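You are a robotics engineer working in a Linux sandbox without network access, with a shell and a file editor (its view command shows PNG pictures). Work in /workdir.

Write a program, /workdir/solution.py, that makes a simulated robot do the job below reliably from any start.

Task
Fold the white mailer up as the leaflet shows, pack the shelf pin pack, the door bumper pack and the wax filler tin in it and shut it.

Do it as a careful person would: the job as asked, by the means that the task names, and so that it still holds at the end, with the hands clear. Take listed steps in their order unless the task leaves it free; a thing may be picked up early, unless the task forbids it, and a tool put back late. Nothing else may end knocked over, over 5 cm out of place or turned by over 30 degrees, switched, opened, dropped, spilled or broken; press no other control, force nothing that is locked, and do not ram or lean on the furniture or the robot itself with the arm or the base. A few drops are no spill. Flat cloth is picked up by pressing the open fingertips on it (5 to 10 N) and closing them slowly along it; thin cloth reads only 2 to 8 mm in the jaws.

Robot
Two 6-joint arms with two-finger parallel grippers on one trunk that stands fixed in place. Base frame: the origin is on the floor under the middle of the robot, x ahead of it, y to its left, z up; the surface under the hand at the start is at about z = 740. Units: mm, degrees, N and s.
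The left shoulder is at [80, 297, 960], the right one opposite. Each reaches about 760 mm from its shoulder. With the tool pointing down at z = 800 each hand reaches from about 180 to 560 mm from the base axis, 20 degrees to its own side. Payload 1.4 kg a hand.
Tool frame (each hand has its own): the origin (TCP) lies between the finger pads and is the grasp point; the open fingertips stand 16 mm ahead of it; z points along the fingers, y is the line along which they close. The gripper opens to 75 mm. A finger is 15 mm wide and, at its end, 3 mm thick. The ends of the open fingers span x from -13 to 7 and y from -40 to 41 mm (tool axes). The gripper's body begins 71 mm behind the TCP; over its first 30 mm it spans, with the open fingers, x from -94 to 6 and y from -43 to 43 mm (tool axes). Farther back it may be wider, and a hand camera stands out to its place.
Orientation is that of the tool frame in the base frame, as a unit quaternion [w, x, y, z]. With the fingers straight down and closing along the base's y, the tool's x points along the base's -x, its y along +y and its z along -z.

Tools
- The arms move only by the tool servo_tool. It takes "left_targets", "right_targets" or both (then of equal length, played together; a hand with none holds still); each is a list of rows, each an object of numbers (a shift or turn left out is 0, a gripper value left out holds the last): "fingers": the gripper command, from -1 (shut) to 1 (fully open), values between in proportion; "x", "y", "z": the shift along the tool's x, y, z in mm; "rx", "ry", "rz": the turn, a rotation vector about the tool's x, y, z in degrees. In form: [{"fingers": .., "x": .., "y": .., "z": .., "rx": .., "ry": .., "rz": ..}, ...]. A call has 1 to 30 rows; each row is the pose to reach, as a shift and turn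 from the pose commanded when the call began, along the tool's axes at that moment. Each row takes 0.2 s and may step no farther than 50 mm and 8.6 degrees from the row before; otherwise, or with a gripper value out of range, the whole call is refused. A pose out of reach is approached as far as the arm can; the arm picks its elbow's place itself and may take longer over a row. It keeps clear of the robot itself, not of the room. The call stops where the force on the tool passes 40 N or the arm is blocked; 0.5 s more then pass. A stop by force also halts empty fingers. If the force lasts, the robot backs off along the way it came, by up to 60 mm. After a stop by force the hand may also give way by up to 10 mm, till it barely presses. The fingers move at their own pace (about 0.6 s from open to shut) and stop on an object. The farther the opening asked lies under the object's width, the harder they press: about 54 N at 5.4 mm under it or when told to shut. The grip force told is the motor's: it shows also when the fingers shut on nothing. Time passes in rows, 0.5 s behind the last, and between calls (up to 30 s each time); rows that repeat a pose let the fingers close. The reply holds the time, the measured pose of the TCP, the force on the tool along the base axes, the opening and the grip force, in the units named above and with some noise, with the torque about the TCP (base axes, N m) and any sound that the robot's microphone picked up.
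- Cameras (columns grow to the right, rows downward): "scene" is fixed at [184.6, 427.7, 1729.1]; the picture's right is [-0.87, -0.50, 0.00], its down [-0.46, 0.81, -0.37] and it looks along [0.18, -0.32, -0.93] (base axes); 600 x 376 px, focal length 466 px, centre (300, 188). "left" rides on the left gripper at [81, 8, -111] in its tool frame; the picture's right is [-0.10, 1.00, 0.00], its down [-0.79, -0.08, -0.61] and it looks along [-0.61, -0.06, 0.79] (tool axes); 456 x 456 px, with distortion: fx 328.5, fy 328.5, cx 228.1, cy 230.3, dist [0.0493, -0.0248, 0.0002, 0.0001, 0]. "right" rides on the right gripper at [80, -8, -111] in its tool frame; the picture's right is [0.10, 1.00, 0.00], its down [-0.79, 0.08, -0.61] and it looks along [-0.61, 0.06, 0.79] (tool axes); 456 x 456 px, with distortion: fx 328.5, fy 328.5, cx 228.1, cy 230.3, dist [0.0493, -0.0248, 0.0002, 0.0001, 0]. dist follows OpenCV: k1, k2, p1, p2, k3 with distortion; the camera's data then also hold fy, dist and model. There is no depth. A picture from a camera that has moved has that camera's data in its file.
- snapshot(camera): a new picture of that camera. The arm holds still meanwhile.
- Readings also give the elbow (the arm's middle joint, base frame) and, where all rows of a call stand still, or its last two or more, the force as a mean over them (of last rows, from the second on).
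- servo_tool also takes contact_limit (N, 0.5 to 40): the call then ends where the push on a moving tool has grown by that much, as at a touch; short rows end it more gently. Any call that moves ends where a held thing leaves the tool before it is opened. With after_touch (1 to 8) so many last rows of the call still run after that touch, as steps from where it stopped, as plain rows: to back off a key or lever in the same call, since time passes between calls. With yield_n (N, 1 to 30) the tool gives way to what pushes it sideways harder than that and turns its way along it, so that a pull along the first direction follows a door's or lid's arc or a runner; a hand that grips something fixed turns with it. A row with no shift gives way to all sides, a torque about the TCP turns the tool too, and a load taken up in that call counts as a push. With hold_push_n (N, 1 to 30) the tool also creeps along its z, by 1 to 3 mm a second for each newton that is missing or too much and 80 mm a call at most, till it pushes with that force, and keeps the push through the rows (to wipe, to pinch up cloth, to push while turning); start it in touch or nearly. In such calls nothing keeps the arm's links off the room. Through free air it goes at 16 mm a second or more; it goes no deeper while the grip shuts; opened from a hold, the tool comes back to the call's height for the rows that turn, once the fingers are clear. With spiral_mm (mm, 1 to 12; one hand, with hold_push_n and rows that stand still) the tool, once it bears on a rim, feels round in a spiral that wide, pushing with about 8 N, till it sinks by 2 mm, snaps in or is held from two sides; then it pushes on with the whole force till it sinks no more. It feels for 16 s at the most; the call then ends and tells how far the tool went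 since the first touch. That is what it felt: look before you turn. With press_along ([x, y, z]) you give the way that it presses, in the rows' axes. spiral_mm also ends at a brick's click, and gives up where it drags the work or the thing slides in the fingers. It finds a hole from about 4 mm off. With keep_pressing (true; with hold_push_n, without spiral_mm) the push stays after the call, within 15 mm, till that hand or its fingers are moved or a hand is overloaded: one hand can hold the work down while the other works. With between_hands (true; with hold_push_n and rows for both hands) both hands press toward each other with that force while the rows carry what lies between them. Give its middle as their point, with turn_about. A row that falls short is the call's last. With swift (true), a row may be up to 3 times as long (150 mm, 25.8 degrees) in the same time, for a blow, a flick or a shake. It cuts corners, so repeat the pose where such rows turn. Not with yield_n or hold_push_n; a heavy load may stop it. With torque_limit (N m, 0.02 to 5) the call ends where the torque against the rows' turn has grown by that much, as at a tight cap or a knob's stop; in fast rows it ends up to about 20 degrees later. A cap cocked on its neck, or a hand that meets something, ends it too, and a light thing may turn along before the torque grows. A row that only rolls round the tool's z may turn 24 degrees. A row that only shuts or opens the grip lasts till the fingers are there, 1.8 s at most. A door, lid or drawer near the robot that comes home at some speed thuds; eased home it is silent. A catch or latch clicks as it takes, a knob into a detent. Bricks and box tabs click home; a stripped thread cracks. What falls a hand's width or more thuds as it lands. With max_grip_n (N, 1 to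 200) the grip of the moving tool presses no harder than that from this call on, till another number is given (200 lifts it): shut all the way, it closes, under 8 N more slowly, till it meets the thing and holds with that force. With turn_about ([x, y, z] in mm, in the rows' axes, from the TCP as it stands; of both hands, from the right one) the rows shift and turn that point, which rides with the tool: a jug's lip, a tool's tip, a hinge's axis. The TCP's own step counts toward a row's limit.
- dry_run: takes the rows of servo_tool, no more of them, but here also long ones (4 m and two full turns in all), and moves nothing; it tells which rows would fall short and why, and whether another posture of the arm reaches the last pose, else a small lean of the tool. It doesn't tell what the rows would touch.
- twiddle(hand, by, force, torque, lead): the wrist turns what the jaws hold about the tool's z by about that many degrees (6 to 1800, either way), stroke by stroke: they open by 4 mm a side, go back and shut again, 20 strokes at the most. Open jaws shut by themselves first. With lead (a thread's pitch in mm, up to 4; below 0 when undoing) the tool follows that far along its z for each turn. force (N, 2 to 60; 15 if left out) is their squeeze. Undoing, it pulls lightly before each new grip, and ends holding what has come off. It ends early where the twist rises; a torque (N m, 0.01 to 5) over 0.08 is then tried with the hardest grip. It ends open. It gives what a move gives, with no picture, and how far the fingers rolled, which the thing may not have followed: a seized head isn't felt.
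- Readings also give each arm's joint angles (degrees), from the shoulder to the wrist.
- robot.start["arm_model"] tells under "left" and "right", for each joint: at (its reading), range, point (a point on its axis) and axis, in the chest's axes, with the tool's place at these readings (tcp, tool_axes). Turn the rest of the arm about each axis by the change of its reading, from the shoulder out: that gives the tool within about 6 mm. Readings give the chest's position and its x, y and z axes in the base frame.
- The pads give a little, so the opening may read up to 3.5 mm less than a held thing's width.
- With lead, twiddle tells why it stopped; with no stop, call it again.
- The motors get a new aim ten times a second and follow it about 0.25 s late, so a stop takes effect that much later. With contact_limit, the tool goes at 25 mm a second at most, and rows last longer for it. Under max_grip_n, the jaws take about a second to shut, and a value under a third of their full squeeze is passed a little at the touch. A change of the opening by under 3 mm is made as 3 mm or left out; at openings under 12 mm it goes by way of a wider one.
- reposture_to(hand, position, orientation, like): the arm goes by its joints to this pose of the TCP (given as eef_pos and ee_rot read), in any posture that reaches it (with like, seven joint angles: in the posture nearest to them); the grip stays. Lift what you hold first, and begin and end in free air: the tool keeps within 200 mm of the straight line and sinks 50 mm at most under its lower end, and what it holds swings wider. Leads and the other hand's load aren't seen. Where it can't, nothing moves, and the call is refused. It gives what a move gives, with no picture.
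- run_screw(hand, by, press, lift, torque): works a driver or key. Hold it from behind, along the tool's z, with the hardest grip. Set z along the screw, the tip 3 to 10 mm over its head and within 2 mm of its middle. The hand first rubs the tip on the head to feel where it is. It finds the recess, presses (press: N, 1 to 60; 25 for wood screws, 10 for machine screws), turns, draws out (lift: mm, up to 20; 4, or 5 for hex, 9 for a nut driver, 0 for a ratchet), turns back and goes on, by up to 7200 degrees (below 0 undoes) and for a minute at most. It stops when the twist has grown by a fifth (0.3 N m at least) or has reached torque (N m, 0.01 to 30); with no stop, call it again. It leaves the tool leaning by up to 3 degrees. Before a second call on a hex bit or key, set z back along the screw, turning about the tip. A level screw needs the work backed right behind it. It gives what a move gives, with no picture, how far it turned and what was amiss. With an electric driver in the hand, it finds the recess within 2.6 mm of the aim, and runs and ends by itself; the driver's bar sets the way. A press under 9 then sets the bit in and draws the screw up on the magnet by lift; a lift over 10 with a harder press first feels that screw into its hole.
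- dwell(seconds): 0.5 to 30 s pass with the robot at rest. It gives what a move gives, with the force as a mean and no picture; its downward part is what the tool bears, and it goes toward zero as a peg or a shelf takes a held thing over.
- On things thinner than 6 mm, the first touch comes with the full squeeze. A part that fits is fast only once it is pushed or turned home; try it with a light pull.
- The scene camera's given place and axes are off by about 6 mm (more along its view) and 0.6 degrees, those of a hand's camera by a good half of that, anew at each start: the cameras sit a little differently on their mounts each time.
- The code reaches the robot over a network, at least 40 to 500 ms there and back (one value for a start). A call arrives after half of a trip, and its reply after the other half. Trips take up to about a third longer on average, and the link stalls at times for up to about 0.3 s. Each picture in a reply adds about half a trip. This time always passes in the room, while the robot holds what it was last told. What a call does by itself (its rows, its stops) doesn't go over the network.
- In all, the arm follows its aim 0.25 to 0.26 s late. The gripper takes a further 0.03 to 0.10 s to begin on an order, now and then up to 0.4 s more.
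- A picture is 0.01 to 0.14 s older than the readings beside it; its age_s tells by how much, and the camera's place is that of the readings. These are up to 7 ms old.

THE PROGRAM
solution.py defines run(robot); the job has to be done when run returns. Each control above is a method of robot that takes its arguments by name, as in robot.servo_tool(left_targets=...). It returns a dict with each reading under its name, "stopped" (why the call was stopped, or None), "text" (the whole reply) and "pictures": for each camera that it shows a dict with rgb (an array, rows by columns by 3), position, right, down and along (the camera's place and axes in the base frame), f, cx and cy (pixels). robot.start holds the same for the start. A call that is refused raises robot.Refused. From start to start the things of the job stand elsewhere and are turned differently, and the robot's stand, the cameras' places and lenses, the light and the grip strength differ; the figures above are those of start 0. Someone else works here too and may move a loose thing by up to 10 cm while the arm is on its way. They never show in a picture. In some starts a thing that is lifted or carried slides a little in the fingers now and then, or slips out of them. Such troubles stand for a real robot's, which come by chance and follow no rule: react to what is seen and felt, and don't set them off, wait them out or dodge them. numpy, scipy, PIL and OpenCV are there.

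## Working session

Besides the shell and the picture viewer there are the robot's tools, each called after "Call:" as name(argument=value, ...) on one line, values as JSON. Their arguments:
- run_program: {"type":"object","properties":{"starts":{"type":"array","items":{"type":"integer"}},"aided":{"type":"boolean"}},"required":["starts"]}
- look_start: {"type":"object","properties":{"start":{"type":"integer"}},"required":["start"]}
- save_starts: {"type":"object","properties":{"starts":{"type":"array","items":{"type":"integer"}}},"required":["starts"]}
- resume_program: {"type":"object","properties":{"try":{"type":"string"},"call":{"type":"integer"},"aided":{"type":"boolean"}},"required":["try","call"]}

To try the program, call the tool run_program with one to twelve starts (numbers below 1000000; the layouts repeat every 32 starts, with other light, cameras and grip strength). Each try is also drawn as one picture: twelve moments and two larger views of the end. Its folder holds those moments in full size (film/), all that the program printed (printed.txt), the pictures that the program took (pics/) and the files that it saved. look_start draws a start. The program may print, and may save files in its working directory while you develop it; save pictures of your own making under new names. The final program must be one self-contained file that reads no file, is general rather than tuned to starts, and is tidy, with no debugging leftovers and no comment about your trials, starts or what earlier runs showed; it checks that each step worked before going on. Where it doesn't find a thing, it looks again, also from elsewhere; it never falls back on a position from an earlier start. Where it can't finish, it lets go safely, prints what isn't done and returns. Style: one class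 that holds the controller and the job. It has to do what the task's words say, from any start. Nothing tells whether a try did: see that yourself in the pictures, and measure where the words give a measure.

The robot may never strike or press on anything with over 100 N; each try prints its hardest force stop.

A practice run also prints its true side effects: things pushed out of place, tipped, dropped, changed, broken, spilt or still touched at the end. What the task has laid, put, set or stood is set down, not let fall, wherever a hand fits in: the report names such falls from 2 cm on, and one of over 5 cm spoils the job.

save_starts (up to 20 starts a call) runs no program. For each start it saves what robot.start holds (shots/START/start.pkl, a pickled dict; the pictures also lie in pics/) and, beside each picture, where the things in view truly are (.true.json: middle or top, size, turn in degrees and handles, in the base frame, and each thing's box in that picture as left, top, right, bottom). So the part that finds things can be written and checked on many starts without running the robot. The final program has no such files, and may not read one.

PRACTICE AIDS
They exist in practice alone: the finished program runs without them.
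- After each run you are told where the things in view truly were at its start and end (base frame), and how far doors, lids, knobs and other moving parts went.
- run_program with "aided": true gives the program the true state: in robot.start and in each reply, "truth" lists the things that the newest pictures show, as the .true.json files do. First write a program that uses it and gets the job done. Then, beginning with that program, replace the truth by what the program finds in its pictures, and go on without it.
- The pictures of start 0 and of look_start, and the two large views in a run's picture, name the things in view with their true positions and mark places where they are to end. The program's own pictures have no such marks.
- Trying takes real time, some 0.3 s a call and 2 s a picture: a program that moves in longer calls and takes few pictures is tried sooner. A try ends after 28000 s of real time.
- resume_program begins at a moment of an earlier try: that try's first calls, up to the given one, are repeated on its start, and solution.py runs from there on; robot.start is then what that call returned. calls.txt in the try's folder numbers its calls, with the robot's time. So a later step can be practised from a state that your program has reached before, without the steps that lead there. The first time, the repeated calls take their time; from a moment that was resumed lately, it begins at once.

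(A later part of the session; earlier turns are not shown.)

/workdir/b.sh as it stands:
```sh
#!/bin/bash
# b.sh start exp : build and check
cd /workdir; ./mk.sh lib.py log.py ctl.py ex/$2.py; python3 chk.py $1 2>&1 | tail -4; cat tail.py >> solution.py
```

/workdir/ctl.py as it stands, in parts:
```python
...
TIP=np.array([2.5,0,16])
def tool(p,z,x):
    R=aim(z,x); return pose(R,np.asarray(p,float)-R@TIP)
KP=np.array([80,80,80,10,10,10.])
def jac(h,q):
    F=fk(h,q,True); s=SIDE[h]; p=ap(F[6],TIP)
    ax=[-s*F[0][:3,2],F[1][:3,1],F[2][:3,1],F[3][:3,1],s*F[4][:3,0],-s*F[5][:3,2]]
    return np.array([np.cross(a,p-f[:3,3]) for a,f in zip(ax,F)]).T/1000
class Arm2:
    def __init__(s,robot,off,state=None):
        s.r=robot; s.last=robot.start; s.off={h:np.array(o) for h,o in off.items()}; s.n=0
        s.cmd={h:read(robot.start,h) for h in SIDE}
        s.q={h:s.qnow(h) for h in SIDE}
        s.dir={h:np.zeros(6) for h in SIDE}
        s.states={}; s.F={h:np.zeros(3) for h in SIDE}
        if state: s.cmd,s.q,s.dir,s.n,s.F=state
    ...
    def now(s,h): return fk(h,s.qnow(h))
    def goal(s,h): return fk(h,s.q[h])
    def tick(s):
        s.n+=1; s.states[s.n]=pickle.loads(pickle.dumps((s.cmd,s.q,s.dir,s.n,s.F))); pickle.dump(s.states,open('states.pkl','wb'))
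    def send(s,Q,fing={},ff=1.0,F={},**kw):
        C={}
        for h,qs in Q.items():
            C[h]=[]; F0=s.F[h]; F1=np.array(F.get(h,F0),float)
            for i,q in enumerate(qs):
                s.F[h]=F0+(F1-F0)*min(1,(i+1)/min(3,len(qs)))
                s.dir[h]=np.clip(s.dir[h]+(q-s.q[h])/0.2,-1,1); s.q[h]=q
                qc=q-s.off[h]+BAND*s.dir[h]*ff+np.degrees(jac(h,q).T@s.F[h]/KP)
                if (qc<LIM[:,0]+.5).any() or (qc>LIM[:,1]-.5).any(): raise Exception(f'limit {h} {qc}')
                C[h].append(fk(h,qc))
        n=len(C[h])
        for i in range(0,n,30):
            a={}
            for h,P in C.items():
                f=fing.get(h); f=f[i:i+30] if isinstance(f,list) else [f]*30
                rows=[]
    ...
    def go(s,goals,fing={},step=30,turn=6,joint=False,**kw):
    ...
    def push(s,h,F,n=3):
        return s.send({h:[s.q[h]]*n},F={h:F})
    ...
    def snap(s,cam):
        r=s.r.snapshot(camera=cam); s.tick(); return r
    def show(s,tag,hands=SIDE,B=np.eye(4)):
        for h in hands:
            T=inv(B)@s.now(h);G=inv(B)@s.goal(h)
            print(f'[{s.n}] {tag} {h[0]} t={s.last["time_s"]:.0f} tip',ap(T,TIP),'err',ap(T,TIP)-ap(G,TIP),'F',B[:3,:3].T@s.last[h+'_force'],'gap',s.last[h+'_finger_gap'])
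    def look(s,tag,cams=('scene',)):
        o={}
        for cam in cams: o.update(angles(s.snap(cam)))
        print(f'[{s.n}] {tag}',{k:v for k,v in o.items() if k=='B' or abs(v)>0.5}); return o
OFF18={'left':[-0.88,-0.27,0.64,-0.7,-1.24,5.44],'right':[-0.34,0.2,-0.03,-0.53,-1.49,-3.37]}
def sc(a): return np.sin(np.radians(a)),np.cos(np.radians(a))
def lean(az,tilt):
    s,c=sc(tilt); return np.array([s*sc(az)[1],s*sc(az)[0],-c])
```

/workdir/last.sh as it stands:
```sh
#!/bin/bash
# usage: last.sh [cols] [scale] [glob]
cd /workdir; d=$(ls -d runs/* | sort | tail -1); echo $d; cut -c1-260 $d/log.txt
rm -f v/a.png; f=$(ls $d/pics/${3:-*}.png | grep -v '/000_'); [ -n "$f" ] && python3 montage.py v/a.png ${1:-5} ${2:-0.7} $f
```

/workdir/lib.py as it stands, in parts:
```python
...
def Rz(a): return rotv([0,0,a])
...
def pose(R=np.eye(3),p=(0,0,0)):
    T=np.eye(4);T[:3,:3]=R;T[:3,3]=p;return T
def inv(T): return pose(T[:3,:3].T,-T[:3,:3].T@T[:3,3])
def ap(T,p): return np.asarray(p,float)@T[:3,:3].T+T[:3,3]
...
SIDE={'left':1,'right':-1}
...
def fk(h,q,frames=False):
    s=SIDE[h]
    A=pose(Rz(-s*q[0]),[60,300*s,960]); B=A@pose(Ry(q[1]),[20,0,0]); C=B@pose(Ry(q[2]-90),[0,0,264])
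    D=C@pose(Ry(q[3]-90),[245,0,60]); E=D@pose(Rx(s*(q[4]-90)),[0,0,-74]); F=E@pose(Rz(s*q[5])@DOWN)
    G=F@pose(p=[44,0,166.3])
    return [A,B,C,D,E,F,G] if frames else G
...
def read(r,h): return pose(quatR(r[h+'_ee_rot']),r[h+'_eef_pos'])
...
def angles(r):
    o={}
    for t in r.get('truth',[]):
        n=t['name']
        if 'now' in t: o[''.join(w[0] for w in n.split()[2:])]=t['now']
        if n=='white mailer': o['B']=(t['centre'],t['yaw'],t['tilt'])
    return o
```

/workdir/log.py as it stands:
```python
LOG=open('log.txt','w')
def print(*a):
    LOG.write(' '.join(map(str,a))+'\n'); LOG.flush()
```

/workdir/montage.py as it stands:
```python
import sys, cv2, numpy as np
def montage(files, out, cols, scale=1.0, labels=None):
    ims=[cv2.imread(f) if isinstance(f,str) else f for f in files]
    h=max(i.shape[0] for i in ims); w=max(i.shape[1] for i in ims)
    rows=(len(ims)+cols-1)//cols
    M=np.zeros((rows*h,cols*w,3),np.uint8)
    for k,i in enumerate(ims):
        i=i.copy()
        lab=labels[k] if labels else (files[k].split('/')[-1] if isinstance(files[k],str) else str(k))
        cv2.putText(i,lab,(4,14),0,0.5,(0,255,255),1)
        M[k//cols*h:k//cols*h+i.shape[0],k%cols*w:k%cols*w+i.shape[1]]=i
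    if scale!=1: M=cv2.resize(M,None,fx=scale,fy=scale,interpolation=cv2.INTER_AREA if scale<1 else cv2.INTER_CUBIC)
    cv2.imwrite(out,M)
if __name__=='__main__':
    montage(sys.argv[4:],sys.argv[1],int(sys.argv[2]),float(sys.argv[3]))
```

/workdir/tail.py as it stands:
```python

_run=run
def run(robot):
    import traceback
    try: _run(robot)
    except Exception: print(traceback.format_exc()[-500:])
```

```bash
cd /workdir
cat > ex/e9.py <<'E'
def run(robot):
    c=Arm2(robot,OFF18); B=pose(Rz(-90),[444.6,116.3,740])
    def tr(t): c.show(t,['left'],B); print('    T',{k:v for k,v in angles(c.last).items() if k=='B' or abs(v)>.3},c.last['left_grip_force'])
    def pin(yA,zA,a,gap):
        s,k=sc(a); d=np.array([0,-k,s]); return B@tool(np.array([-35,yA,zA])+d*gap/2,[0,-s,-k],[-1,0,0])
    c.go({'left':pin(-57,60,-2.5,74),'right':pose(p=[0,-100,0])@c.goal('right')},{'left':1},joint=True); tr('over'); c.look('over',['left'])
    c.go({'left':pin(-57,3,-2.5,74)},step=10); c.push('left',[0,0,-14]); tr('press'); c.look('p',['left'])
    c.send({'left':[c.q['left']]*6},{'left':-1},max_grip_n=7); tr('pinch'); c.look('p',['left'])
    g=c.last['left_finger_gap']
    for a in (4,10,16,24):
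        c.go({'left':pin(-57,3,a,min(g,68))},turn=2); tr(a)
    c.look('up',['left'])
    c.send({'left':[c.q['left']]*4},{'left':1}); tr('open'); c.look('p',['left'])
    c.push('left',[0,0,0]); c.go({'left':pin(-57,70,10,74)}); tr('away'); c.look('p',['left'])
E
./b.sh 18 e9
```

```text
ok calls 17 time 20 margin 17.4
```

Call:
run_program(starts=[18], aided=true)

```text
start 18: the program ran to its end; ended at 30 s after 17 calls; force stops 0; side effects: none; picture: runs/013_start18/film.png
truly, at the start (base frame, mm): white mailer middle [444.0, 116.0, 741.0], turned -90.0 degrees; shelf pin pack middle [561.0, -162.0, 749.0], turned 156.0 degrees; white mailer inside top [448.0, 116.0, 743.0], turned -90.0 degrees; door bumper pack middle [611.0, -77.0, 748.0], turned -87.0 degrees; wax filler tin middle [370.0, -177.0, 749.0], turned -148.0 degrees; white mailer front wall middle [351.0, 116.0, 741.0], turned to 0.0 degrees (shut 90.0, open 0.0); white mailer left front ear middle [352.0, 234.0, 741.0], turned to -0.0 degrees (shut 90.0, open 0.0); white mailer right front ear middle [351.0, -1.0, 741.0], turned to -0.0 degrees (shut 90.0, open 0.0); white mailer right inner wall middle [443.0, -81.0, 741.0], turned to 0.0 degrees (shut 90.0, open 0.0); white mailer right wall top middle [443.0, -46.0, 741.0], turned to 0.0 degrees (shut 90.0, open 0.0); white mailer right outer wall middle [444.0, -10.0, 741.0], turned to 0.0 degrees (shut 90.0, open 0.0); white mailer left outer wall middle [445.0, 242.0, 741.0], turned to 0.0 degrees (shut 90.0, open 0.0); white mailer left wall top middle [445.0, 278.0, 741.0], turned to 0.0 degrees (shut 90.0, open 0.0); black liner middle [500.0, -235.0, 747.0], turned 0.0 degrees; white mailer left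 inner wall middle [446.0, 313.0, 741.0], turned to 0.0 degrees (shut 90.0, open 0.0); white mailer back wall middle [539.0, 115.0, 741.0], turned to -0.0 degrees (shut 90.0, open 0.0)
truly, at the end (base frame, mm): white mailer middle [442.0, 116.0, 742.0], turned -90.0 degrees; shelf pin pack middle [561.0, -162.0, 749.0], turned 156.0 degrees; white mailer inside top [446.0, 116.0, 743.0], turned -90.0 degrees; door bumper pack middle [611.0, -77.0, 748.0], turned -87.0 degrees; wax filler tin middle [370.0, -177.0, 749.0], turned -148.0 degrees; white mailer front wall middle [349.0, 116.0, 746.0], turned to 8.2 degrees (shut 90.0, open 0.0); white mailer left front ear middle [350.0, 234.0, 746.0], turned to 0.0 degrees (shut 90.0, open 0.0); white mailer left outer wall middle [443.0, 242.0, 742.0], turned to 0.0 degrees (shut 90.0, open 0.0); white mailer right front ear middle [349.0, -1.0, 746.0], turned to 0.0 degrees (shut 90.0, open 0.0); white mailer left wall top middle [443.0, 278.0, 742.0], turned to -0.0 degrees (shut 90.0, open 0.0); white mailer right outer wall middle [441.0, -10.0, 742.0], turned to 0.2 degrees (shut 90.0, open 0.0); white mailer left inner wall middle [443.0, 313.0, 742.0], turned to -0.0 degrees (shut 90.0, open 0.0); white mailer back wall middle [536.0, 115.0, 742.0], turned to -0.0 degrees (shut 90.0, open 0.0); white mailer left back ear middle [535.0, 233.0, 742.0], turned to 0.0 degrees (shut 90.0, open 0.0); white mailer right wall top middle [441.0, -46.0, 742.0], turned to -0.0 degrees (shut 90.0, open 0.0); white mailer right back ear middle [534.0, -2.0, 742.0], turned to 0.0 degrees (shut 90.0, open 0.0)
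truly, parts that move: white mailer front wall turns from 90 (shut) to 0 (open) degrees: 0 at the start, 0 to 27.4 on the way, 8.2 at the end; white mailer left front ear turns from 90 (shut) to 0 (open) degrees: -0 at the start, -0 to -0 on the way, 0 at the end; white mailer right front ear turns from 90 (shut) to 0 (open) degrees: -0 at the start, -0 to -0 on the way, 0 at the end; white mailer right inner wall turns from 90 (shut) to 0 (open) degrees: 0 at the start, 0 to 0 on the way, 0 at the end; white mailer right wall top turns from 90 (shut) to 0 (open) degrees: 0 at the start, 0 to 0 on the way, -0 at the end; white mailer right outer wall turns from 90 (shut) to 0 (open) degrees: 0 at the start, 0 to 0.2 on the way, 0.2 at the end; white mailer left outer wall turns from 90 (shut) to 0 (open) degrees: 0 at the start, 0 to 0 on the way, 0 at the end; white mailer left wall top turns from 90 (shut) to 0 (open) degrees: 0 at the start, 0 to 0 on the way, -0 at the end
```

```bash
cd /workdir; ./last.sh 3 0.8
```

```text
runs/013_start18
[1] over l t=4 tip [-34.4 -94.8  57.2] err [ 0.6 -0.8 -1.2] F [0.2 0.7 1. ] gap 75.1
    T {'B': ([444.0, 116.0, 741.0], -90.0, 0)} 0.1
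[2] over {'B': ([444.0, 116.0, 741.0], -90.0, 0)}
[4] press l t=9 tip [-35.2 -98.9   0.2] err [-0.2 -4.9 -1.2] F [ 0.1  1.5 16.3] gap 74.7
    T {'B': ([444.0, 116.0, 741.0], -90.0, 0)} 0.1
[5] p {'B': ([444.0, 116.0, 741.0], -90.0, 0)}
[6] pinch l t=16 tip [-35.  -99.1  -0.1] err [-0.  -5.1 -1.5] F [ 0.4 -0.4 16.8] gap 60.3
    T {'B': ([442.0, 116.0, 742.0], -90.0, 0)} 9.5
[7] p {'B': ([442.0, 116.0, 742.0], -90.0, 0)}
[8] 4 l t=18 tip [-36.2 -97.4   4.5] err [ -1.2 -10.4  -0.6] F [ 0.8 -5.3 14.8] gap 60.3
    T {'B': ([442.0, 116.0, 742.0], -90.0, 0), 'fw': 7.7} 9.4
[9] 10 l t=20 tip [-36.3 -96.3   8.4] err [-1.3 -9.6  0.2] F [-0.  -6.  13.9] gap 60.3
    T {'B': ([442.0, 116.0, 741.0], -90.0, 0), 'fw': 14.0} 8.7
[10] 16 l t=22 tip [-36.1 -94.8  12. ] err [-1.1 -8.8  0.7] F [-0.9 -6.  14.6] gap 60.3
    T {'B': ([442.0, 116.0, 741.0], -90.0, 0), 'fw': 19.6} 8.9
[11] 24 l t=23 tip [-36.  -92.7  16.2] err [-1.  -8.2  1. ] F [-1.1 -5.8 14.3] gap 60.3
    T {'B': ([442.0, 116.0, 741.0], -90.0, 0), 'fw': 27.4} 8.5
[12] up {'B': ([442.0, 116.0, 741.0], -90.0, 0), 'fw': 27.4}
[13] open l t=26 tip [-35.7 -96.7  19. ] err [ -0.7 -12.1   3.7] F [ 0.7 -5.2 16.3] gap 74.0
    T {'B': ([442.0, 116.0, 742.0], -90.0, 0), 'fw': 8.2} 0.1
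[14] p {'B': ([442.0, 116.0, 742.0], -90.0, 0), 'fw': 8.2}
[16] away l t=30 tip [-33.9 -95.3  75.7] err [ 1.1 -1.9 -0.7] F [ 1.8  2.7 -0.2] gap 75.1
    T {'B': ([442.0, 116.0, 742.0], -90.0, 0), 'fw': 8.2} 0.1
[17] p {'B': ([442.0, 116.0, 742.0], -90.0, 0), 'fw': 8.2}
```

View /workdir/v/a.png

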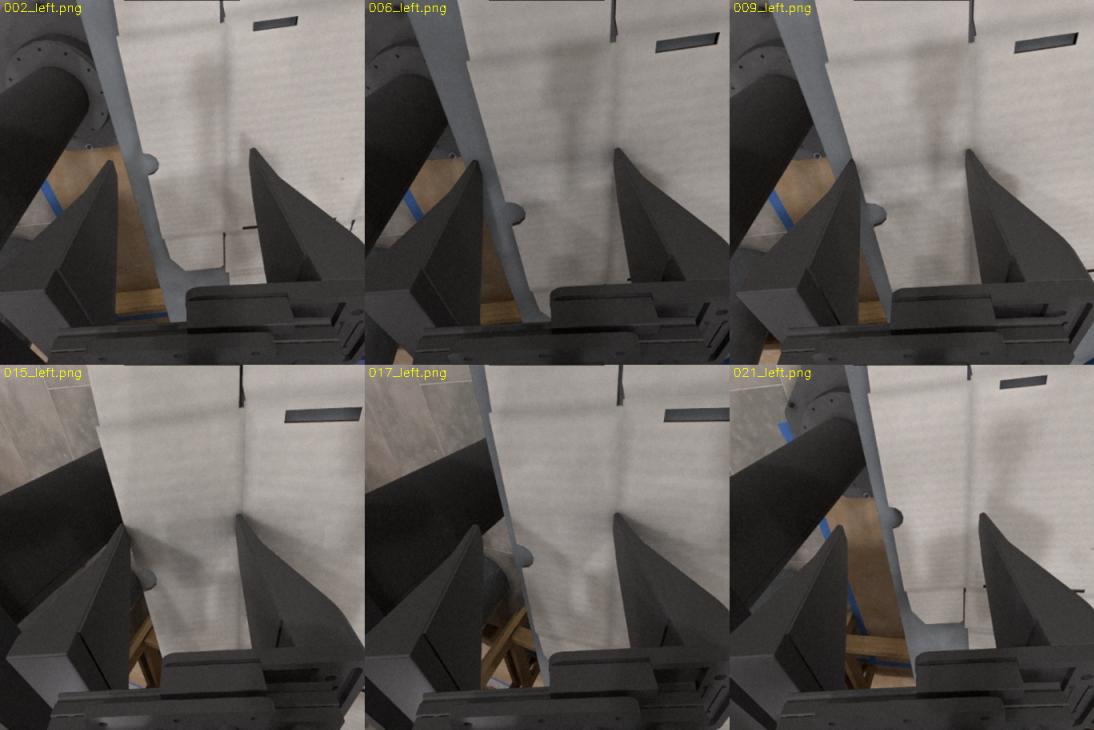

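```bash
cd /workdir
cat vis0.py; cat chk.py; cat tail.py log.py mk.sh
```

```text
from lib import *
def campose(p): return pose(np.c_[p['right'],p['down'],p['along']],p['position'])
def ortho(T):
    U,_,V=np.linalg.svd(T[:3,:3]); return pose(U@V,T[:3,3])
def project(p,C,P):
    """C: pose of model in camera frame"""
    Q=ap(C,P); z=np.maximum(Q[...,2],1e-3); x=Q[...,0]/z; y=Q[...,1]/z
    if 'dist' in p:
        k1,k2,p1,p2,k3=p['dist']; r2=np.minimum(x*x+y*y,2.0); g=1+k1*r2+k2*r2*r2+k3*r2**3
        x,y=x*g+2*p1*x*y+p2*(r2+2*x*x),y*g+p1*(r2+2*y*y)+2*p2*x*y
    return np.stack([p['f']*x+p['cx'],p.get('fy',p['f'])*y+p['cy']],-1)
def rect(p,C,xr,yr,res,z=0):
    X,Y=np.meshgrid(np.arange(xr[0],xr[1],1/res),np.arange(yr[1],yr[0],-1/res))
    uv=project(p,C,np.stack([X,Y,X*0+z],-1)).astype(np.float32)
    return cv2.remap(p['rgb'],uv[...,0],uv[...,1],cv2.INTER_CUBIC)
from scipy.ndimage import map_coordinates
def sample_edges(polys,step=4.0):
    P=[];N=[]
    for poly in polys:
        poly=np.array(poly,float)
        for a,b in zip(poly[:-1],poly[1:]):
            L=np.linalg.norm(b-a)
            if L<5: continue
            n=max(1,int(L/step)); t=(b-a)/L
            for s in (np.arange(n)+.5)/n:
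                for m in (1,-1):
                    q=a+(b-a)*s; P.append([m*q[0],q[1],0]); N.append([m*t[1],-t[0],0])
    return np.array(P),np.array(N)
def exp6(x): return pose(Rot.from_rotvec(x[3:]).as_matrix(),x[:3])
def edge_find(g,uv,n2,rng):
    s=np.arange(-rng-2,rng+2.01,0.5)
    S=uv[:,None]+n2[:,None]*s[None,:,None]
    t2=np.c_[-n2[:,1],n2[:,0]]
    v=sum(map_coordinates(g,[S[...,1]+k*t2[:,None,1],S[...,0]+k*t2[:,None,0]],order=1,mode='nearest') for k in(-1,0,1))/3
    d=(v[:,:-4]-v[:,4:]); ss=s[2:-2]
    dd=d*(1-0.4*(ss/(rng+1))**2)
    k=np.clip(dd.argmax(1),1,len(ss)-2); i=np.arange(len(k))
    a,b,c=d[i,k-1],d[i,k],d[i,k+1]
    off=ss[k]+0.5*np.clip(0.5*(a-c)/np.minimum(a-2*b+c,-1e-6),-1,1)
    return off,b,v[i,np.maximum(k-1,0)]
def fit_pose(p,C,P,N,ranges=(25,18,12,8,5,3,2,2)):
    g=p['rgb'].astype(np.float32).mean(2); g=cv2.GaussianBlur(g,(0,0),0.6)
    white=np.percentile(g,85)
    dark=cv2.dilate(cv2.morphologyEx((g<0.42*white).astype(np.uint8),cv2.MORPH_OPEN,np.ones((11,11))),np.ones((9,9)))
    dark[215:,:]|=cv2.dilate(dark,np.ones((7,7)))[215:]
    for rng in ranges:
        uv=project(p,C,P); n2=project(p,C,P+np.cross([0,0,1],N)*0.5)-uv; n2=np.c_[n2[:,1],-n2[:,0]]; n2/=np.linalg.norm(n2,axis=1)[:,None]
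        n2*=np.sign(((project(p,C,P+N*.5)-uv)*n2).sum(1))[:,None]
        ok=(uv>4).all(1)&(uv<np.array(g.shape[::-1])-5).all(1)&(ap(C,P)[:,2]>20)
        off,st,inn=edge_find(g,uv,n2,rng)
        hit=np.clip((uv+n2*off[:,None]).astype(int),0,455)
        ok&=(st>0.08*white)&(inn>0.65*white)&(dark[hit[:,1],hit[:,0]]==0)
        J=np.stack([((project(p,C@exp6(np.eye(6)[k]*e),P)-uv)*n2).sum(1)/e for k,e in enumerate([.01]*3+[1e-4]*3)],1)[ok]
        r=off[ok]; x=np.zeros(6)
        for it in range(8):
            w=1/(1+((r-J@x)/(0.25*rng))**2)
            x=np.linalg.solve(J.T@(J*w[:,None])+np.diag([1e-2]*3+[1e3]*3)*rng/5,J.T@(w*r))
        C=C@exp6(x)
    return C,ok,off,uv,dark
OUT=[[(11,-125.8),(89,-125.8)],[(91,-123.9),(121.5,-121.7),(145.9,-108.2),(145.9,-68)],[(147,-62.7),(157,-62.7)],[(160,-58.7),(226.3,-55.7),(226.3,-46)],[(226.3,-19),(226.3,19)],[(226.3,46),(226.3,55.7),(160,58.7)],[(157,62.7),(147,62.7)],[(145.9,68),(145.9,108.2),(121.5,121.7),(100,123.3)],
 [(100,134),(110,142),(120,153.5),(130,168.5),(137,180),(137,219.8),(84,238.4)],[(77,248),(76.2,283)],[(56,303.2),(0,303.2)],[(83.8,20),(83.8,44.5)],[(88.2,44.5),(88.2,20)],[(83.8,-44.5),(83.8,-20)],[(88.2,-20),(88.2,-44.5)]]
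CAM={'left':None,'right':None}
def find_tip(p,guess):
    """apex of the dark finger near guess"""
    S=4; x0,y0=int(guess[0])-20,int(guess[1])-22
    g=p['rgb'][y0:y0+48,x0:x0+41].astype(np.float32).mean(2)
    g=cv2.resize(cv2.GaussianBlur(g,(0,0),.5),None,fx=S,fy=S,interpolation=cv2.INTER_CUBIC)
    lo=np.percentile(g[-10*S:],12); hi=np.median(g[:14*S])
    if hi<lo*1.5+10: return None
    n,lab=cv2.connectedComponents(cv2.morphologyEx((g<(lo+hi)/2).astype(np.uint8),cv2.MORPH_OPEN,np.ones((7,7))))
    b=lab[-1][lab[-1]>0]
    if not len(b): return None
    ys,xs=np.nonzero(lab==np.bincount(b).argmax()); t=ys.min()
    w=[(ys==t+k*S).sum()/S for k in(3,10)]
    return np.array([x0+(xs[ys<t+2*S].mean()+.5)/S-.5,y0+t/S-.5]),w
def ray(p,uv):
    K=np.array([[p['f'],0,p['cx']],[0,p.get('fy',p['f']),p['cy']],[0,0,1]])
    n=cv2.undistortPoints(np.asarray(uv,float).reshape(-1,1,2),K,np.asarray(p.get('dist',np.zeros(5)),float)).reshape(-1,2)
    return np.c_[n,np.ones(len(n))]
import sys,pickle,numpy as np
src=open('solution.py').read().replace("LOG=open('log.txt','w')","LOG=open('/dev/null','w')").replace("'states.pkl','wb'","'/dev/null','wb'")
G={}; exec(src,G)
class Fake:
    Refused=Exception
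    def __init__(s,st): s.start=st; s.T={h:G['read'](st,h) for h in G['SIDE']}; s.n=0; s.t=0; s.m=99
    def rep(s):
        r=dict(s.start); r['truth']=[{'name':'white mailer front wall','now':30}]; r['time_s']=s.t; s.n+=1
        for h,T in s.T.items(): r[h+'_eef_pos']=T[:3,3]; r[h+'_ee_rot']=G['Rquat'](T[:3,:3])
        return r
    def servo_tool(s,**k):
        for h in s.T:
            T0=s.T[h]
            for w in k.get(h+'_targets',[]):
                T=T0@G['pose'](G['rotv']([w['rx'],w['ry'],w['rz']]),[w['x'],w['y'],w['z']]); D=G['inv'](s.T[h])@T
                assert np.linalg.norm(D[:3,3])<50 and np.linalg.norm(G['vecr'](D[:3,:3]))<8.6,(s.n,D)
                s.T[h]=T; s.m=min(s.m,G['margin'](h,T))
        s.t+=.8+.2*len(k.get('left_targets',k.get('right_targets'))); return s.rep()
    def __getattr__(s,n): return lambda **k: s.rep()
f=Fake(pickle.load(open(f'shots/{sys.argv[1]}/start.pkl','rb'))); G['run'](f); print('ok calls',f.n,'time',round(f.t),'margin',round(f.m,1))

_run=run
def run(robot):
    import traceback
    try: _run(robot)
    except Exception: print(traceback.format_exc()[-500:])
LOG=open('log.txt','w')
def print(*a):
    LOG.write(' '.join(map(str,a))+'\n'); LOG.flush()
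#!/bin/bash
cat "$@" > /workdir/solution.py
```

```bash
cd /workdir; python3 - <<'E'
s=open('ctl.py').read()
s=s.replace("def jac(h,q):\n    F=fk(h,q,True); s=SIDE[h]; p=ap(F[6],TIP)","def jac(h,q,pt=TIP):\n    F=fk(h,q,True); s=SIDE[h]; p=ap(F[6],pt)")
s=s.replace("s.states={}; s.F=","s.pt={h:TIP for h in SIDE}; s.states={}; s.F=")
s=s.replace("np.degrees(jac(h,q).T@s.F[h]/KP)","np.degrees(jac(h,q,s.pt[h]).T@s.F[h]/KP)")
s+='''
def fv(g): return float(np.clip(g/37.5-1,-1,1))
def truthB(c):
    o=angles(c.last)
    return pose(Rz(o['B'][1]),[o['B'][0][0],o['B'][0][1],740]) if 'B' in o else None
def tr(c,t,h,B):
    T=inv(B)@c.now(h);G=inv(B)@c.goal(h); o=angles(c.last)
    print(f'[{c.n}] {t} {h[0]} tip',ap(T,TIP),'e',ap(T,TIP)-ap(G,TIP),'F',(B[:3,:3].T@c.last[h+'_force']).round(),'g',c.last[h+'_finger_gap'],c.last[h+'_grip_force'],*[f'{k}:{v}' for k,v in o.items() if k!='B' and abs(v)>.9],*([o['B'][0],o['B'][1],o['B'][2]] if 'B' in o else []))
'''
open('ctl.py','w').write(s)
E
cat > ex/e10.py <<'E'
def run(robot):
    c=Arm2(robot,OFF18); B=pose(Rz(-90),[444.6,116.3,740]); h='left'; Z=np.array([0,0,1.])
    def pin(A,u,a,gap,w,dz=0):
        s,k=sc(a); u=np.array(u,float); e=k*u+s*Z
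        return B@tool(np.array(A)+dz*Z+e*gap/2,s*u-k*Z,w)
    def stroke(A,u,w,th,top,L,a0=-2.5,squeeze=True):
        d=4; g0=min(74,L*sc(th)[1]+d+6); g=L*sc(th)[1]+d
        c.go({h:pin(A,u,a0,g0,w,10)},{h:fv(g0)},max_grip_n=7,step=15)
        c.go({h:pin(A,u,a0,g0,w,-1.5)},step=4)
        e=(inv(c.goal(h))@B)[:3,:3]@np.array(u); c.pt[h]=TIP-np.sign(e[1])*np.array([0,g/2,0])
        c.push(h,[0,0,-12]); tr(c,'press',h,B)
        if squeeze: c.go({h:[pin(A,u,a0,g,w,-1)]*4},{h:-1})
        else: c.go({h:[pin(A,u,a0,g,w,-1)]*2},{h:fv(g-2)})
        tr(c,'pinch',h,B)
        c.go({h:[pin(A,u,a,g,w,-1) for a in np.linspace(a0,top,8)[1:]]},turn=3); tr(c,top,h,B); c.snap(h)
        c.go({h:[pin(A,u,top,min(74,g+10),w,-1)]*2},{h:fv(g+10)}); c.push(h,[0,0,0])
        c.go({h:[pin(A,u,top,min(74,g+10),w,6),pin(A,u,a0,min(74,g+10),w,10)]}); tr(c,'rest',h,B)
    A=[-35,-57.5,3];u=[0,-1,0];w=[-1,0,0]
    c.go({h:pin(A,u,0,74,w,60),'right':pose(p=[0,-100,0])@c.goal('right')},{h:1},joint=True); c.snap(h)
    stroke(A,u,w,0,36,64.3); B=truthB(c)
    stroke(A,u,w,angles(c.last)['fw'],36,64.3); B=truthB(c)
    stroke(A,u,w,angles(c.last)['fw'],36,64.3); B=truthB(c)
    th=angles(c.last)['fw']; g=64.3*sc(th)[1]+10
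    c.go({h:pin(A,u,0,g,w,3)},{h:fv(g)},max_grip_n=30)
    gs=np.linspace(g,3,10); c.go({h:[pin(A,u,0,x,w,3) for x in gs]},{h:[fv(x) for x in gs[:-1]]+[-1]*30}); tr(c,'face',h,B); c.snap(h)
    def face(a,z=6):
        s,k=sc(a); return B@tool([-35,-61.5+z*s,1.5+z*k],[0,-s,-k],w)
    for a in (15,25,35):
        c.go({h:face(0)},{h:-1}); c.go({h:face(a)},turn=3); tr(c,a,h,B)
        c.go({h:[face(5)]*2},{h:fv(40)}); tr(c,'rest',h,B)
    robot.dwell(seconds=20); c.tick(); c.go({h:face(0,100)},{h:1}); tr(c,'later',h,B); B=truthB(c)
    A=[-108,57.5,3];u=[0,1,0]
    c.go({h:pin(A,u,0,74,w,100)}); c.go({h:pin(A,u,0,74,w,40)}); c.snap(h)
    stroke(A,u,w,0,60,61.2); B=truthB(c); c.snap(h)
    th=angles(c.last).get('bw',0)
    if th>20: stroke(A,u,w,th,62,61.2,squeeze=False)
    c.go({h:pin([-150,20,3],u,20,60,w,60)}); c.look('end',[h,'scene'])
E
sed -i "s/r\['truth'\]=.*; r\['time_s'\]/r['truth']=[{'name':'white mailer front wall','now':30},{'name':'white mailer back wall','now':40}]+[t for t in s.tru if t['name']=='white mailer']; r['time_s']/; s/s.m=99/s.m=99; s.tru=__import__('json').load(open(f'shots\/{sys.argv[1]}\/pics\/000_scene.true.json'))['things']/" chk.py; ./b.sh 18 e10
```

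```text
  File "<string>", line 228, in stroke
  File "<string>", line 175, in go
  File "<string>", line 137, in send
Exception: limit left [ 26.5  63.   62.3  88.   76.2 -74.3]
```

```bash
cd /workdir; sed -i 's/,36,64.3/,32,64.3/g; s/for a in (15,25,35)/for a in (12,20,28)/' ex/e10.py; ./b.sh 18 e10
```

```text
ok calls 68 time 105 margin 6.6
```

Call:
run_program(starts=[18], aided=true)

```text
start 18: the program ran to its end; ended at 98 s after 43 calls; force stops 0; side effects: none; picture: runs/014_start18/film.png
truly, at the start (base frame, mm): white mailer middle [444.0, 116.0, 741.0], turned -90.0 degrees; shelf pin pack middle [561.0, -162.0, 749.0], turned 156.0 degrees; white mailer inside top [448.0, 116.0, 743.0], turned -90.0 degrees; door bumper pack middle [611.0, -77.0, 748.0], turned -87.0 degrees; wax filler tin middle [370.0, -177.0, 749.0], turned -148.0 degrees; white mailer front wall middle [351.0, 116.0, 741.0], turned to 0.0 degrees (shut 90.0, open 0.0); white mailer left front ear middle [352.0, 234.0, 741.0], turned to -0.0 degrees (shut 90.0, open 0.0); white mailer right front ear middle [351.0, -1.0, 741.0], turned to -0.0 degrees (shut 90.0, open 0.0); white mailer right inner wall middle [443.0, -81.0, 741.0], turned to 0.0 degrees (shut 90.0, open 0.0); white mailer right wall top middle [443.0, -46.0, 741.0], turned to 0.0 degrees (shut 90.0, open 0.0); white mailer right outer wall middle [444.0, -10.0, 741.0], turned to 0.0 degrees (shut 90.0, open 0.0); white mailer left outer wall middle [445.0, 242.0, 741.0], turned to 0.0 degrees (shut 90.0, open 0.0); white mailer left wall top middle [445.0, 278.0, 741.0], turned to 0.0 degrees (shut 90.0, open 0.0); black liner middle [500.0, -235.0, 747.0], turned 0.0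 degrees; white mailer left inner wall middle [446.0, 313.0, 741.0], turned to 0.0 degrees (shut 90.0, open 0.0); white mailer back wall middle [539.0, 115.0, 741.0], turned to -0.0 degrees (shut 90.0, open 0.0)
truly, at the end (base frame, mm): white mailer middle [461.0, 107.0, 742.0], turned -91.0 degrees; shelf pin pack middle [561.0, -162.0, 749.0], turned 156.0 degrees; white mailer inside top [465.0, 107.0, 743.0], turned -91.0 degrees; door bumper pack middle [611.0, -77.0, 748.0], turned -87.0 degrees; wax filler tin middle [370.0, -177.0, 749.0], turned -148.0 degrees; white mailer front wall middle [382.0, 109.0, 768.0], turned to 55.9 degrees (shut 90.0, open 0.0); white mailer left front ear middle [385.0, 226.0, 767.0], turned to -0.0 degrees (shut 90.0, open 0.0); white mailer left outer wall middle [464.0, 233.0, 742.0], turned to 0.0 degrees (shut 90.0, open 0.0); white mailer right front ear middle [380.0, -8.0, 767.0], turned to 0.0 degrees (shut 90.0, open 0.0); white mailer left wall top middle [464.0, 269.0, 742.0], turned to -0.0 degrees (shut 90.0, open 0.0); white mailer back wall middle [555.0, 105.0, 742.0], turned to -0.0 degrees (shut 90.0, open 0.0); white mailer left inner wall middle [465.0, 304.0, 742.0], turned to 0.0 degrees (shut 90.0, open 0.0); white mailer right outer wall middle [459.0, -19.0, 742.0], turned to -0.0 degrees (shut 90.0, open 0.0); white mailer left back ear middle [556.0, 223.0, 742.0], turned to 0.1 degrees (shut 90.0, open 0.0); white mailer right wall top middle [458.0, -54.0, 742.0], turned to -0.0 degrees (shut 90.0, open 0.0); blue square tile middle [385.0, -350.0, 745.0], turned -90.0 degrees
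truly, parts that move: white mailer front wall turns from 90 (shut) to 0 (open) degrees: 0 at the start, 0 to 111.1 on the way, 55.9 at the end; white mailer left front ear turns from 90 (shut) to 0 (open) degrees: -0 at the start, -0 to -0 on the way, -0 at the end; white mailer right front ear turns from 90 (shut) to 0 (open) degrees: -0 at the start, -0 to -0 on the way, 0 at the end; white mailer right inner wall turns from 90 (shut) to 0 (open) degrees: 0 at the start, 0 to 0 on the way, 0 at the end; white mailer right wall top turns from 90 (shut) to 0 (open) degrees: 0 at the start, 0 to 0 on the way, -0 at the end; white mailer right outer wall turns from 90 (shut) to 0 (open) degrees: 0 at the start, 0 to 0.2 on the way, -0 at the end; white mailer left outer wall turns from 90 (shut) to 0 (open) degrees: 0 at the start, 0 to 0.4 on the way, 0 at the end; white mailer left wall top turns from 90 (shut) to 0 (open) degrees: 0 at the start, -0.1 to 0 on the way, -0 at the end
```

```bash
cd /workdir; ./last.sh 5 0.6
```

```text
runs/014_start18
[5] press l tip [-35.7 -99.7  -0.1] e [-0.7 -5.2 -0. ] F [-1.  2. 16.] g 74.7 0.1 [444.0, 116.0, 742.0] -90.0 0
[6] pinch l tip [-36.7 -96.6   0.2] e [-1.7 -5.  -0.3] F [ 0. -2. 12.] g 62.5 7.3 [443.0, 116.0, 742.0] -90.0 0
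[7] 32 l tip [-36.2 -89.3  20.1] e [-1.2 -2.8 -0. ] F [-1. -4. 13.] g 61.4 6.2 fw:34.0 [443.0, 116.0, 741.0] -90.0 0
[11] rest l tip [-35.1 -96.3  10.8] e [-0.1 -1.8 -0.6] F [ 3.  2. -1.] g 75.1 0.0 fw:11.8 [443.0, 116.0, 742.0] -90.0 0
[14] press l tip [-35.3 -99.7  -0.2] e [-0.3 -5.7 -0.1] F [-2.  1. 16.] g 71.8 0.1 fw:11.8 [444.0, 116.0, 742.0] -90.0 0
[15] pinch l tip [-36.  -95.6   0.4] e [-1.  -4.6 -0.1] F [-2. -2. 13.] g 60.7 5.6 fw:11.2 [442.0, 115.0, 742.0] -90.0 0
[16] 32 l tip [-35.9 -87.8  19.5] e [-0.9 -1.9 -0.2] F [-1. -5. 13.] g 60.7 3.8 fw:45.2 [442.0, 115.0, 741.0] -90.0 0
[20] rest l tip [-34.7 -97.7  11.1] e [ 0.3 -3.2 -0.3] F [ 1.  2. -2.] g 74.7 0.1 fw:19.0 [442.0, 115.0, 742.0] -90.0 0
[23] press l tip [-34.2 -97.7   0. ] e [ 0.8 -4.9  0.1] F [ 1.  2. 16.] g 70.3 0.1 fw:19.0 [442.0, 115.0, 742.0] -90.0 0
[24] pinch l tip [-35.  -94.2   0.1] e [-0.  -4.3 -0.5] F [ 1. -2. 13.] g 59.9 6.7 fw:18.8 [440.0, 115.0, 742.0] -90.0 0
[25] 32 l tip [-34.8 -87.1  21.5] e [ 0.2 -2.2  2.3] F [-1. -5. 14.] g 53.3 13.0 fw:55.9 [440.0, 115.0, 741.0] -90.0 0
[29] rest l tip [-33.6 -95.9  10.8] e [ 1.4 -1.4 -0.6] F [ 2.  2. -1.] g 74.4 0.0 fw:25.8 [443.0, 115.0, 742.0] -90.0 0
[31] face l tip [-35.6 -60.3  20.3] e [-0.6 -1.3 14.3] F [ 1. -4. 11.] g 27.8 19.8 fw:42.7 [476.0, 115.0, 741.0] -90.0 0
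[34] 12 l tip [-34.5 -29.   32.7] e [ 0.5 31.3 25.3] F [-1. -0. 11.] g 2.2 29.0 fw:93.0 [475.0, 114.0, 741.0] -90.0 0
[35] rest l tip [-36.4 -51.   13.2] e [-1.4  9.9  5.7] F [0. 3. 1.] g 40.7 1.0 fw:31.8 [489.0, 113.0, 742.0] -91.0 0
[37] 20 l tip [-33.4 -14.7  38. ] e [ 1.6 44.7 30.9] F [-1.  2. 13.] g 2.6 30.6 fw:96.8 [488.0, 112.0, 741.0] -90.0 0
[38] rest l tip [-34.7 -51.2  12.9] e [0.3 9.8 5.5] F [0. 2. 2.] g 40.0 0.8 fw:39.8 [485.0, 111.0, 742.0] -90.0 0
[40] 28 l tip [-34.  -37.9  21.3] e [ 1.  20.7 14.5] F [-0. -2.  7.] g 2.2 32.7 fw:111.1 [459.0, 108.0, 741.0] -91.0 0
[41] rest l tip [-33.8 -61.8   5.4] e [ 1.2 -0.9 -2.1] F [ 2.  3. -2.] g 40.3 0.2 fw:56.0 [461.0, 107.0, 742.0] -91.0 0
[43] later l tip [-30.9 -60.  103.4] e [4.1 1.5 1.9] F [ 2.  2. -0.] g 75.1 0.1 fw:55.9 [461.0, 107.0, 742.0] -91.0 0
Traceback (most recent call last):
  File "solution.py", line 253, in run
    try: _run(robot)
         ~~~~^^^^^^^
  File "solution.py", line 244, in run
    c.go({h:pin(A,u,0,74,w,100)}); c.go({h:pin(A,u,0,74,w,40)}); c.snap(h)
    ~~~~^^^^^^^^^^^^^^^^^^^^^^^^^
  File "solution.py", line 166, in go
    if ik(h,G[k])[1]<3: raise Exception(f'reach {h} {G[k][:3,3]}')
                        ^^^^^^^^^^^^^^^^^^^^^^^^^^^^^^^^^^^^^^^^^^
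Exception: reach left [557.3 210.8 859. ]
```

View /workdir/v/a.png

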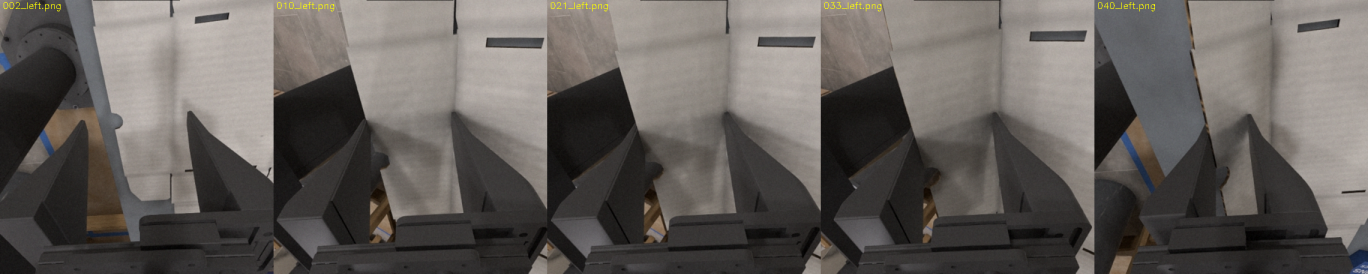

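```bash
cd /workdir
cat > b.sh <<'E'
#!/bin/bash
# b.sh start exp [try call]: build and check
cd /workdir
if [ -n "$3" ]; then python3 -c "
import pickle,glob
s=pickle.load(open(glob.glob('runs/$3*/states.pkl')[0],'rb'))[$4]
print('STATE=pickle.loads(%r)'%pickle.dumps(s))" > st.py; else echo STATE=None > st.py; fi
./mk.sh lib.py log.py st.py ctl.py ex/$2.py; python3 chk.py $1 2>&1 | tail -4; cat tail.py >> solution.py
E
sed -i "s/^f=Fake(\(.*\)); G\['run'\](f)/f=Fake(\1)\nif G.get('STATE'): f.T=dict(G['STATE'][0])\nG['run'](f)/" chk.py
cat > ex/e11.py <<'E'
def run(robot):
    c=Arm2(robot,OFF18,STATE); B=pose(Rz(-90),[443,115,740]); h='left'
    hold=lambda z: B@tool([55,25,z],lean(170,40),[0,-1,0])
    fin=lambda y,z: B@tool([-70,y,z],lean(60,15),[-1,0,0])
    def arc(a):
        s,k=sc(a)
        if a<=90: return fin(-61.5-64.3*k-4,max(8,1.5+64.3*s-12))
        return fin(-61.5-52*k-3*s,1.5+52*s-3*k)
    c.go({h:pose(p=[0,0,50])@c.goal(h)},{h:1})
    c.go({'right':hold(40),h:fin(-135,70)},{'right':-1,h:-1},joint=True,max_grip_n=200)
    c.go({'right':hold(1),h:fin(-135,18)},step=8); c.push('right',[0,0,-12]); tr(c,'hold','right',B); c.snap(h)
    lo=20
    for top in (70,90,110,130,150,170):
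        c.go({h:[arc(a) for a in range(lo,top+1,5)]}); tr(c,top,h,B)
        if top>140: c.snap(h)
        lo=int(max(20,(top-15)*.55-10)//5*5)
        c.go({h:[arc(a) for a in range(top,lo-1,-5)]}); tr(c,'rest',h,B)
    c.look('end',[h,'scene'])
E
./b.sh 18 e11 014 29
```

```text
ok calls 21 time 58 margin 22.3
```

Call:
resume_program(try="014", call=29, aided=true)

```text
refused: try: one of 003_start0, 004_start18, 005_start18, 006_start18, 007_start18, 008_start18, 009_start18, 010_start18, 011_start18, 012_start18, 013_start18, 014_start18
```

```bash
cd /workdir; ./last.sh 5 0.6
```

```text
runs/014_start18
[5] press l tip [-35.7 -99.7  -0.1] e [-0.7 -5.2 -0. ] F [-1.  2. 16.] g 74.7 0.1 [444.0, 116.0, 742.0] -90.0 0
[6] pinch l tip [-36.7 -96.6   0.2] e [-1.7 -5.  -0.3] F [ 0. -2. 12.] g 62.5 7.3 [443.0, 116.0, 742.0] -90.0 0
[7] 32 l tip [-36.2 -89.3  20.1] e [-1.2 -2.8 -0. ] F [-1. -4. 13.] g 61.4 6.2 fw:34.0 [443.0, 116.0, 741.0] -90.0 0
[11] rest l tip [-35.1 -96.3  10.8] e [-0.1 -1.8 -0.6] F [ 3.  2. -1.] g 75.1 0.0 fw:11.8 [443.0, 116.0, 742.0] -90.0 0
[14] press l tip [-35.3 -99.7  -0.2] e [-0.3 -5.7 -0.1] F [-2.  1. 16.] g 71.8 0.1 fw:11.8 [444.0, 116.0, 742.0] -90.0 0
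[15] pinch l tip [-36.  -95.6   0.4] e [-1.  -4.6 -0.1] F [-2. -2. 13.] g 60.7 5.6 fw:11.2 [442.0, 115.0, 742.0] -90.0 0
[16] 32 l tip [-35.9 -87.8  19.5] e [-0.9 -1.9 -0.2] F [-1. -5. 13.] g 60.7 3.8 fw:45.2 [442.0, 115.0, 741.0] -90.0 0
[20] rest l tip [-34.7 -97.7  11.1] e [ 0.3 -3.2 -0.3] F [ 1.  2. -2.] g 74.7 0.1 fw:19.0 [442.0, 115.0, 742.0] -90.0 0
[23] press l tip [-34.2 -97.7   0. ] e [ 0.8 -4.9  0.1] F [ 1.  2. 16.] g 70.3 0.1 fw:19.0 [442.0, 115.0, 742.0] -90.0 0
[24] pinch l tip [-35.  -94.2   0.1] e [-0.  -4.3 -0.5] F [ 1. -2. 13.] g 59.9 6.7 fw:18.8 [440.0, 115.0, 742.0] -90.0 0
[25] 32 l tip [-34.8 -87.1  21.5] e [ 0.2 -2.2  2.3] F [-1. -5. 14.] g 53.3 13.0 fw:55.9 [440.0, 115.0, 741.0] -90.0 0
[29] rest l tip [-33.6 -95.9  10.8] e [ 1.4 -1.4 -0.6] F [ 2.  2. -1.] g 74.4 0.0 fw:25.8 [443.0, 115.0, 742.0] -90.0 0
[31] face l tip [-35.6 -60.3  20.3] e [-0.6 -1.3 14.3] F [ 1. -4. 11.] g 27.8 19.8 fw:42.7 [476.0, 115.0, 741.0] -90.0 0
[34] 12 l tip [-34.5 -29.   32.7] e [ 0.5 31.3 25.3] F [-1. -0. 11.] g 2.2 29.0 fw:93.0 [475.0, 114.0, 741.0] -90.0 0
[35] rest l tip [-36.4 -51.   13.2] e [-1.4  9.9  5.7] F [0. 3. 1.] g 40.7 1.0 fw:31.8 [489.0, 113.0, 742.0] -91.0 0
[37] 20 l tip [-33.4 -14.7  38. ] e [ 1.6 44.7 30.9] F [-1.  2. 13.] g 2.6 30.6 fw:96.8 [488.0, 112.0, 741.0] -90.0 0
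[38] rest l tip [-34.7 -51.2  12.9] e [0.3 9.8 5.5] F [0. 2. 2.] g 40.0 0.8 fw:39.8 [485.0, 111.0, 742.0] -90.0 0
[40] 28 l tip [-34.  -37.9  21.3] e [ 1.  20.7 14.5] F [-0. -2.  7.] g 2.2 32.7 fw:111.1 [459.0, 108.0, 741.0] -91.0 0
[41] rest l tip [-33.8 -61.8   5.4] e [ 1.2 -0.9 -2.1] F [ 2.  3. -2.] g 40.3 0.2 fw:56.0 [461.0, 107.0, 742.0] -91.0 0
[43] later l tip [-30.9 -60.  103.4] e [4.1 1.5 1.9] F [ 2.  2. -0.] g 75.1 0.1 fw:55.9 [461.0, 107.0, 742.0] -91.0 0
Traceback (most recent call last):
  File "solution.py", line 253, in run
    try: _run(robot)
         ~~~~^^^^^^^
  File "solution.py", line 244, in run
    c.go({h:pin(A,u,0,74,w,100)}); c.go({h:pin(A,u,0,74,w,40)}); c.snap(h)
    ~~~~^^^^^^^^^^^^^^^^^^^^^^^^^
  File "solution.py", line 166, in go
    if ik(h,G[k])[1]<3: raise Exception(f'reach {h} {G[k][:3,3]}')
                        ^^^^^^^^^^^^^^^^^^^^^^^^^^^^^^^^^^^^^^^^^^
Exception: reach left [557.3 210.8 859. ]
```

Call:
resume_program(try="014_start18", call=29, aided=true)

```text
start 18: the program ran to its end; ended at 118 s after 21 calls; force stops 0; side effects: wj mailer is still touched; picture: runs/015_start18/film.png
truly, at the start (base frame, mm): white mailer middle [444.0, 116.0, 741.0], turned -90.0 degrees; shelf pin pack middle [561.0, -162.0, 749.0], turned 156.0 degrees; white mailer inside top [448.0, 116.0, 743.0], turned -90.0 degrees; door bumper pack middle [611.0, -77.0, 748.0], turned -87.0 degrees; wax filler tin middle [370.0, -177.0, 749.0], turned -148.0 degrees; white mailer front wall middle [351.0, 116.0, 741.0], turned to 0.0 degrees (shut 90.0, open 0.0); white mailer left front ear middle [352.0, 234.0, 741.0], turned to -0.0 degrees (shut 90.0, open 0.0); white mailer right front ear middle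 [351.0, -1.0, 741.0], turned to -0.0 degrees (shut 90.0, open 0.0); white mailer right inner wall middle [443.0, -81.0, 741.0], turned to 0.0 degrees (shut 90.0, open 0.0); white mailer right wall top middle [443.0, -46.0, 741.0], turned to 0.0 degrees (shut 90.0, open 0.0); white mailer right outer wall middle [444.0, -10.0, 741.0], turned to 0.0 degrees (shut 90.0, open 0.0); white mailer left outer wall middle [445.0, 242.0, 741.0], turned to 0.0 degrees (shut 90.0, open 0.0); white mailer left wall top middle [445.0, 278.0, 741.0], turned to 0.0 degrees (shut 90.0, open 0.0); black liner middle [500.0, -235.0, 747.0], turned 0.0 degrees; white mailer left inner wall middle [446.0, 313.0, 741.0], turned to 0.0 degrees (shut 90.0, open 0.0); white mailer back wall middle [539.0, 115.0, 741.0], turned to -0.0 degrees (shut 90.0, open 0.0)
truly, at the end (base frame, mm): white mailer middle [443.0, 115.0, 741.0], turned -90.0 degrees; shelf pin pack middle [561.0, -162.0, 749.0], turned 156.0 degrees; white mailer inside top [447.0, 115.0, 743.0], turned -90.0 degrees; door bumper pack middle [611.0, -77.0, 748.0], turned -87.0 degrees; wax filler tin middle [370.0, -177.0, 749.0], turned -148.0 degrees; white mailer right outer wall middle [443.0, -11.0, 742.0], turned to 0.2 degrees (shut 90.0, open 0.0); white mailer left front ear middle [352.0, 233.0, 751.0], turned to 0.0 degrees (shut 90.0, open 0.0); white mailer right back ear middle [536.0, -2.0, 742.0], turned to 0.0 degrees (shut 90.0, open 0.0); white mailer front wall middle [351.0, 115.0, 752.0], turned to 18.2 degrees (shut 90.0, open 0.0); white mailer right wall top middle [443.0, -47.0, 742.0], turned to -0.0 degrees (shut 90.0, open 0.0); white mailer back wall middle [537.0, 115.0, 741.0], turned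 to 0.0 degrees (shut 90.0, open 0.0); white mailer left outer wall middle [444.0, 241.0, 742.0], turned to 0.3 degrees (shut 90.0, open 0.0); white mailer right front ear middle [352.0, -2.0, 751.0], turned to 0.0 degrees (shut 90.0, open 0.0); white mailer right inner wall middle [443.0, -82.0, 742.0], turned to -0.0 degrees (shut 90.0, open 0.0); white mailer left wall top middle [444.0, 277.0, 742.0], turned to -0.0 degrees (shut 90.0, open 0.0); white mailer left inner wall middle [444.0, 312.0, 742.0], turned to -0.0 degrees (shut 90.0, open 0.0)
truly, parts that move: white mailer front wall turns from 90 (shut) to 0 (open) degrees: 0 at the start, 0 to 56.2 on the way, 18.2 at the end; white mailer left front ear turns from 90 (shut) to 0 (open) degrees: -0 at the start, -0 to -0 on the way, 0 at the end; white mailer right front ear turns from 90 (shut) to 0 (open) degrees: -0 at the start, -0 to -0 on the way, 0 at the end; white mailer right inner wall turns from 90 (shut) to 0 (open) degrees: 0 at the start, 0 to 0 on the way, -0 at the end; white mailer right wall top turns from 90 (shut) to 0 (open) degrees: 0 at the start, 0 to 0 on the way, -0 at the end; white mailer right outer wall turns from 90 (shut) to 0 (open) degrees: 0 at the start, 0 to 0.2 on the way, 0.2 at the end; white mailer left outer wall turns from 90 (shut) to 0 (open) degrees: 0 at the start, 0 to 0.4 on the way, 0.3 at the end; white mailer left wall top turns from 90 (shut) to 0 (open) degrees: 0 at the start, 0 to 0 on the way, -0 at the end
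```

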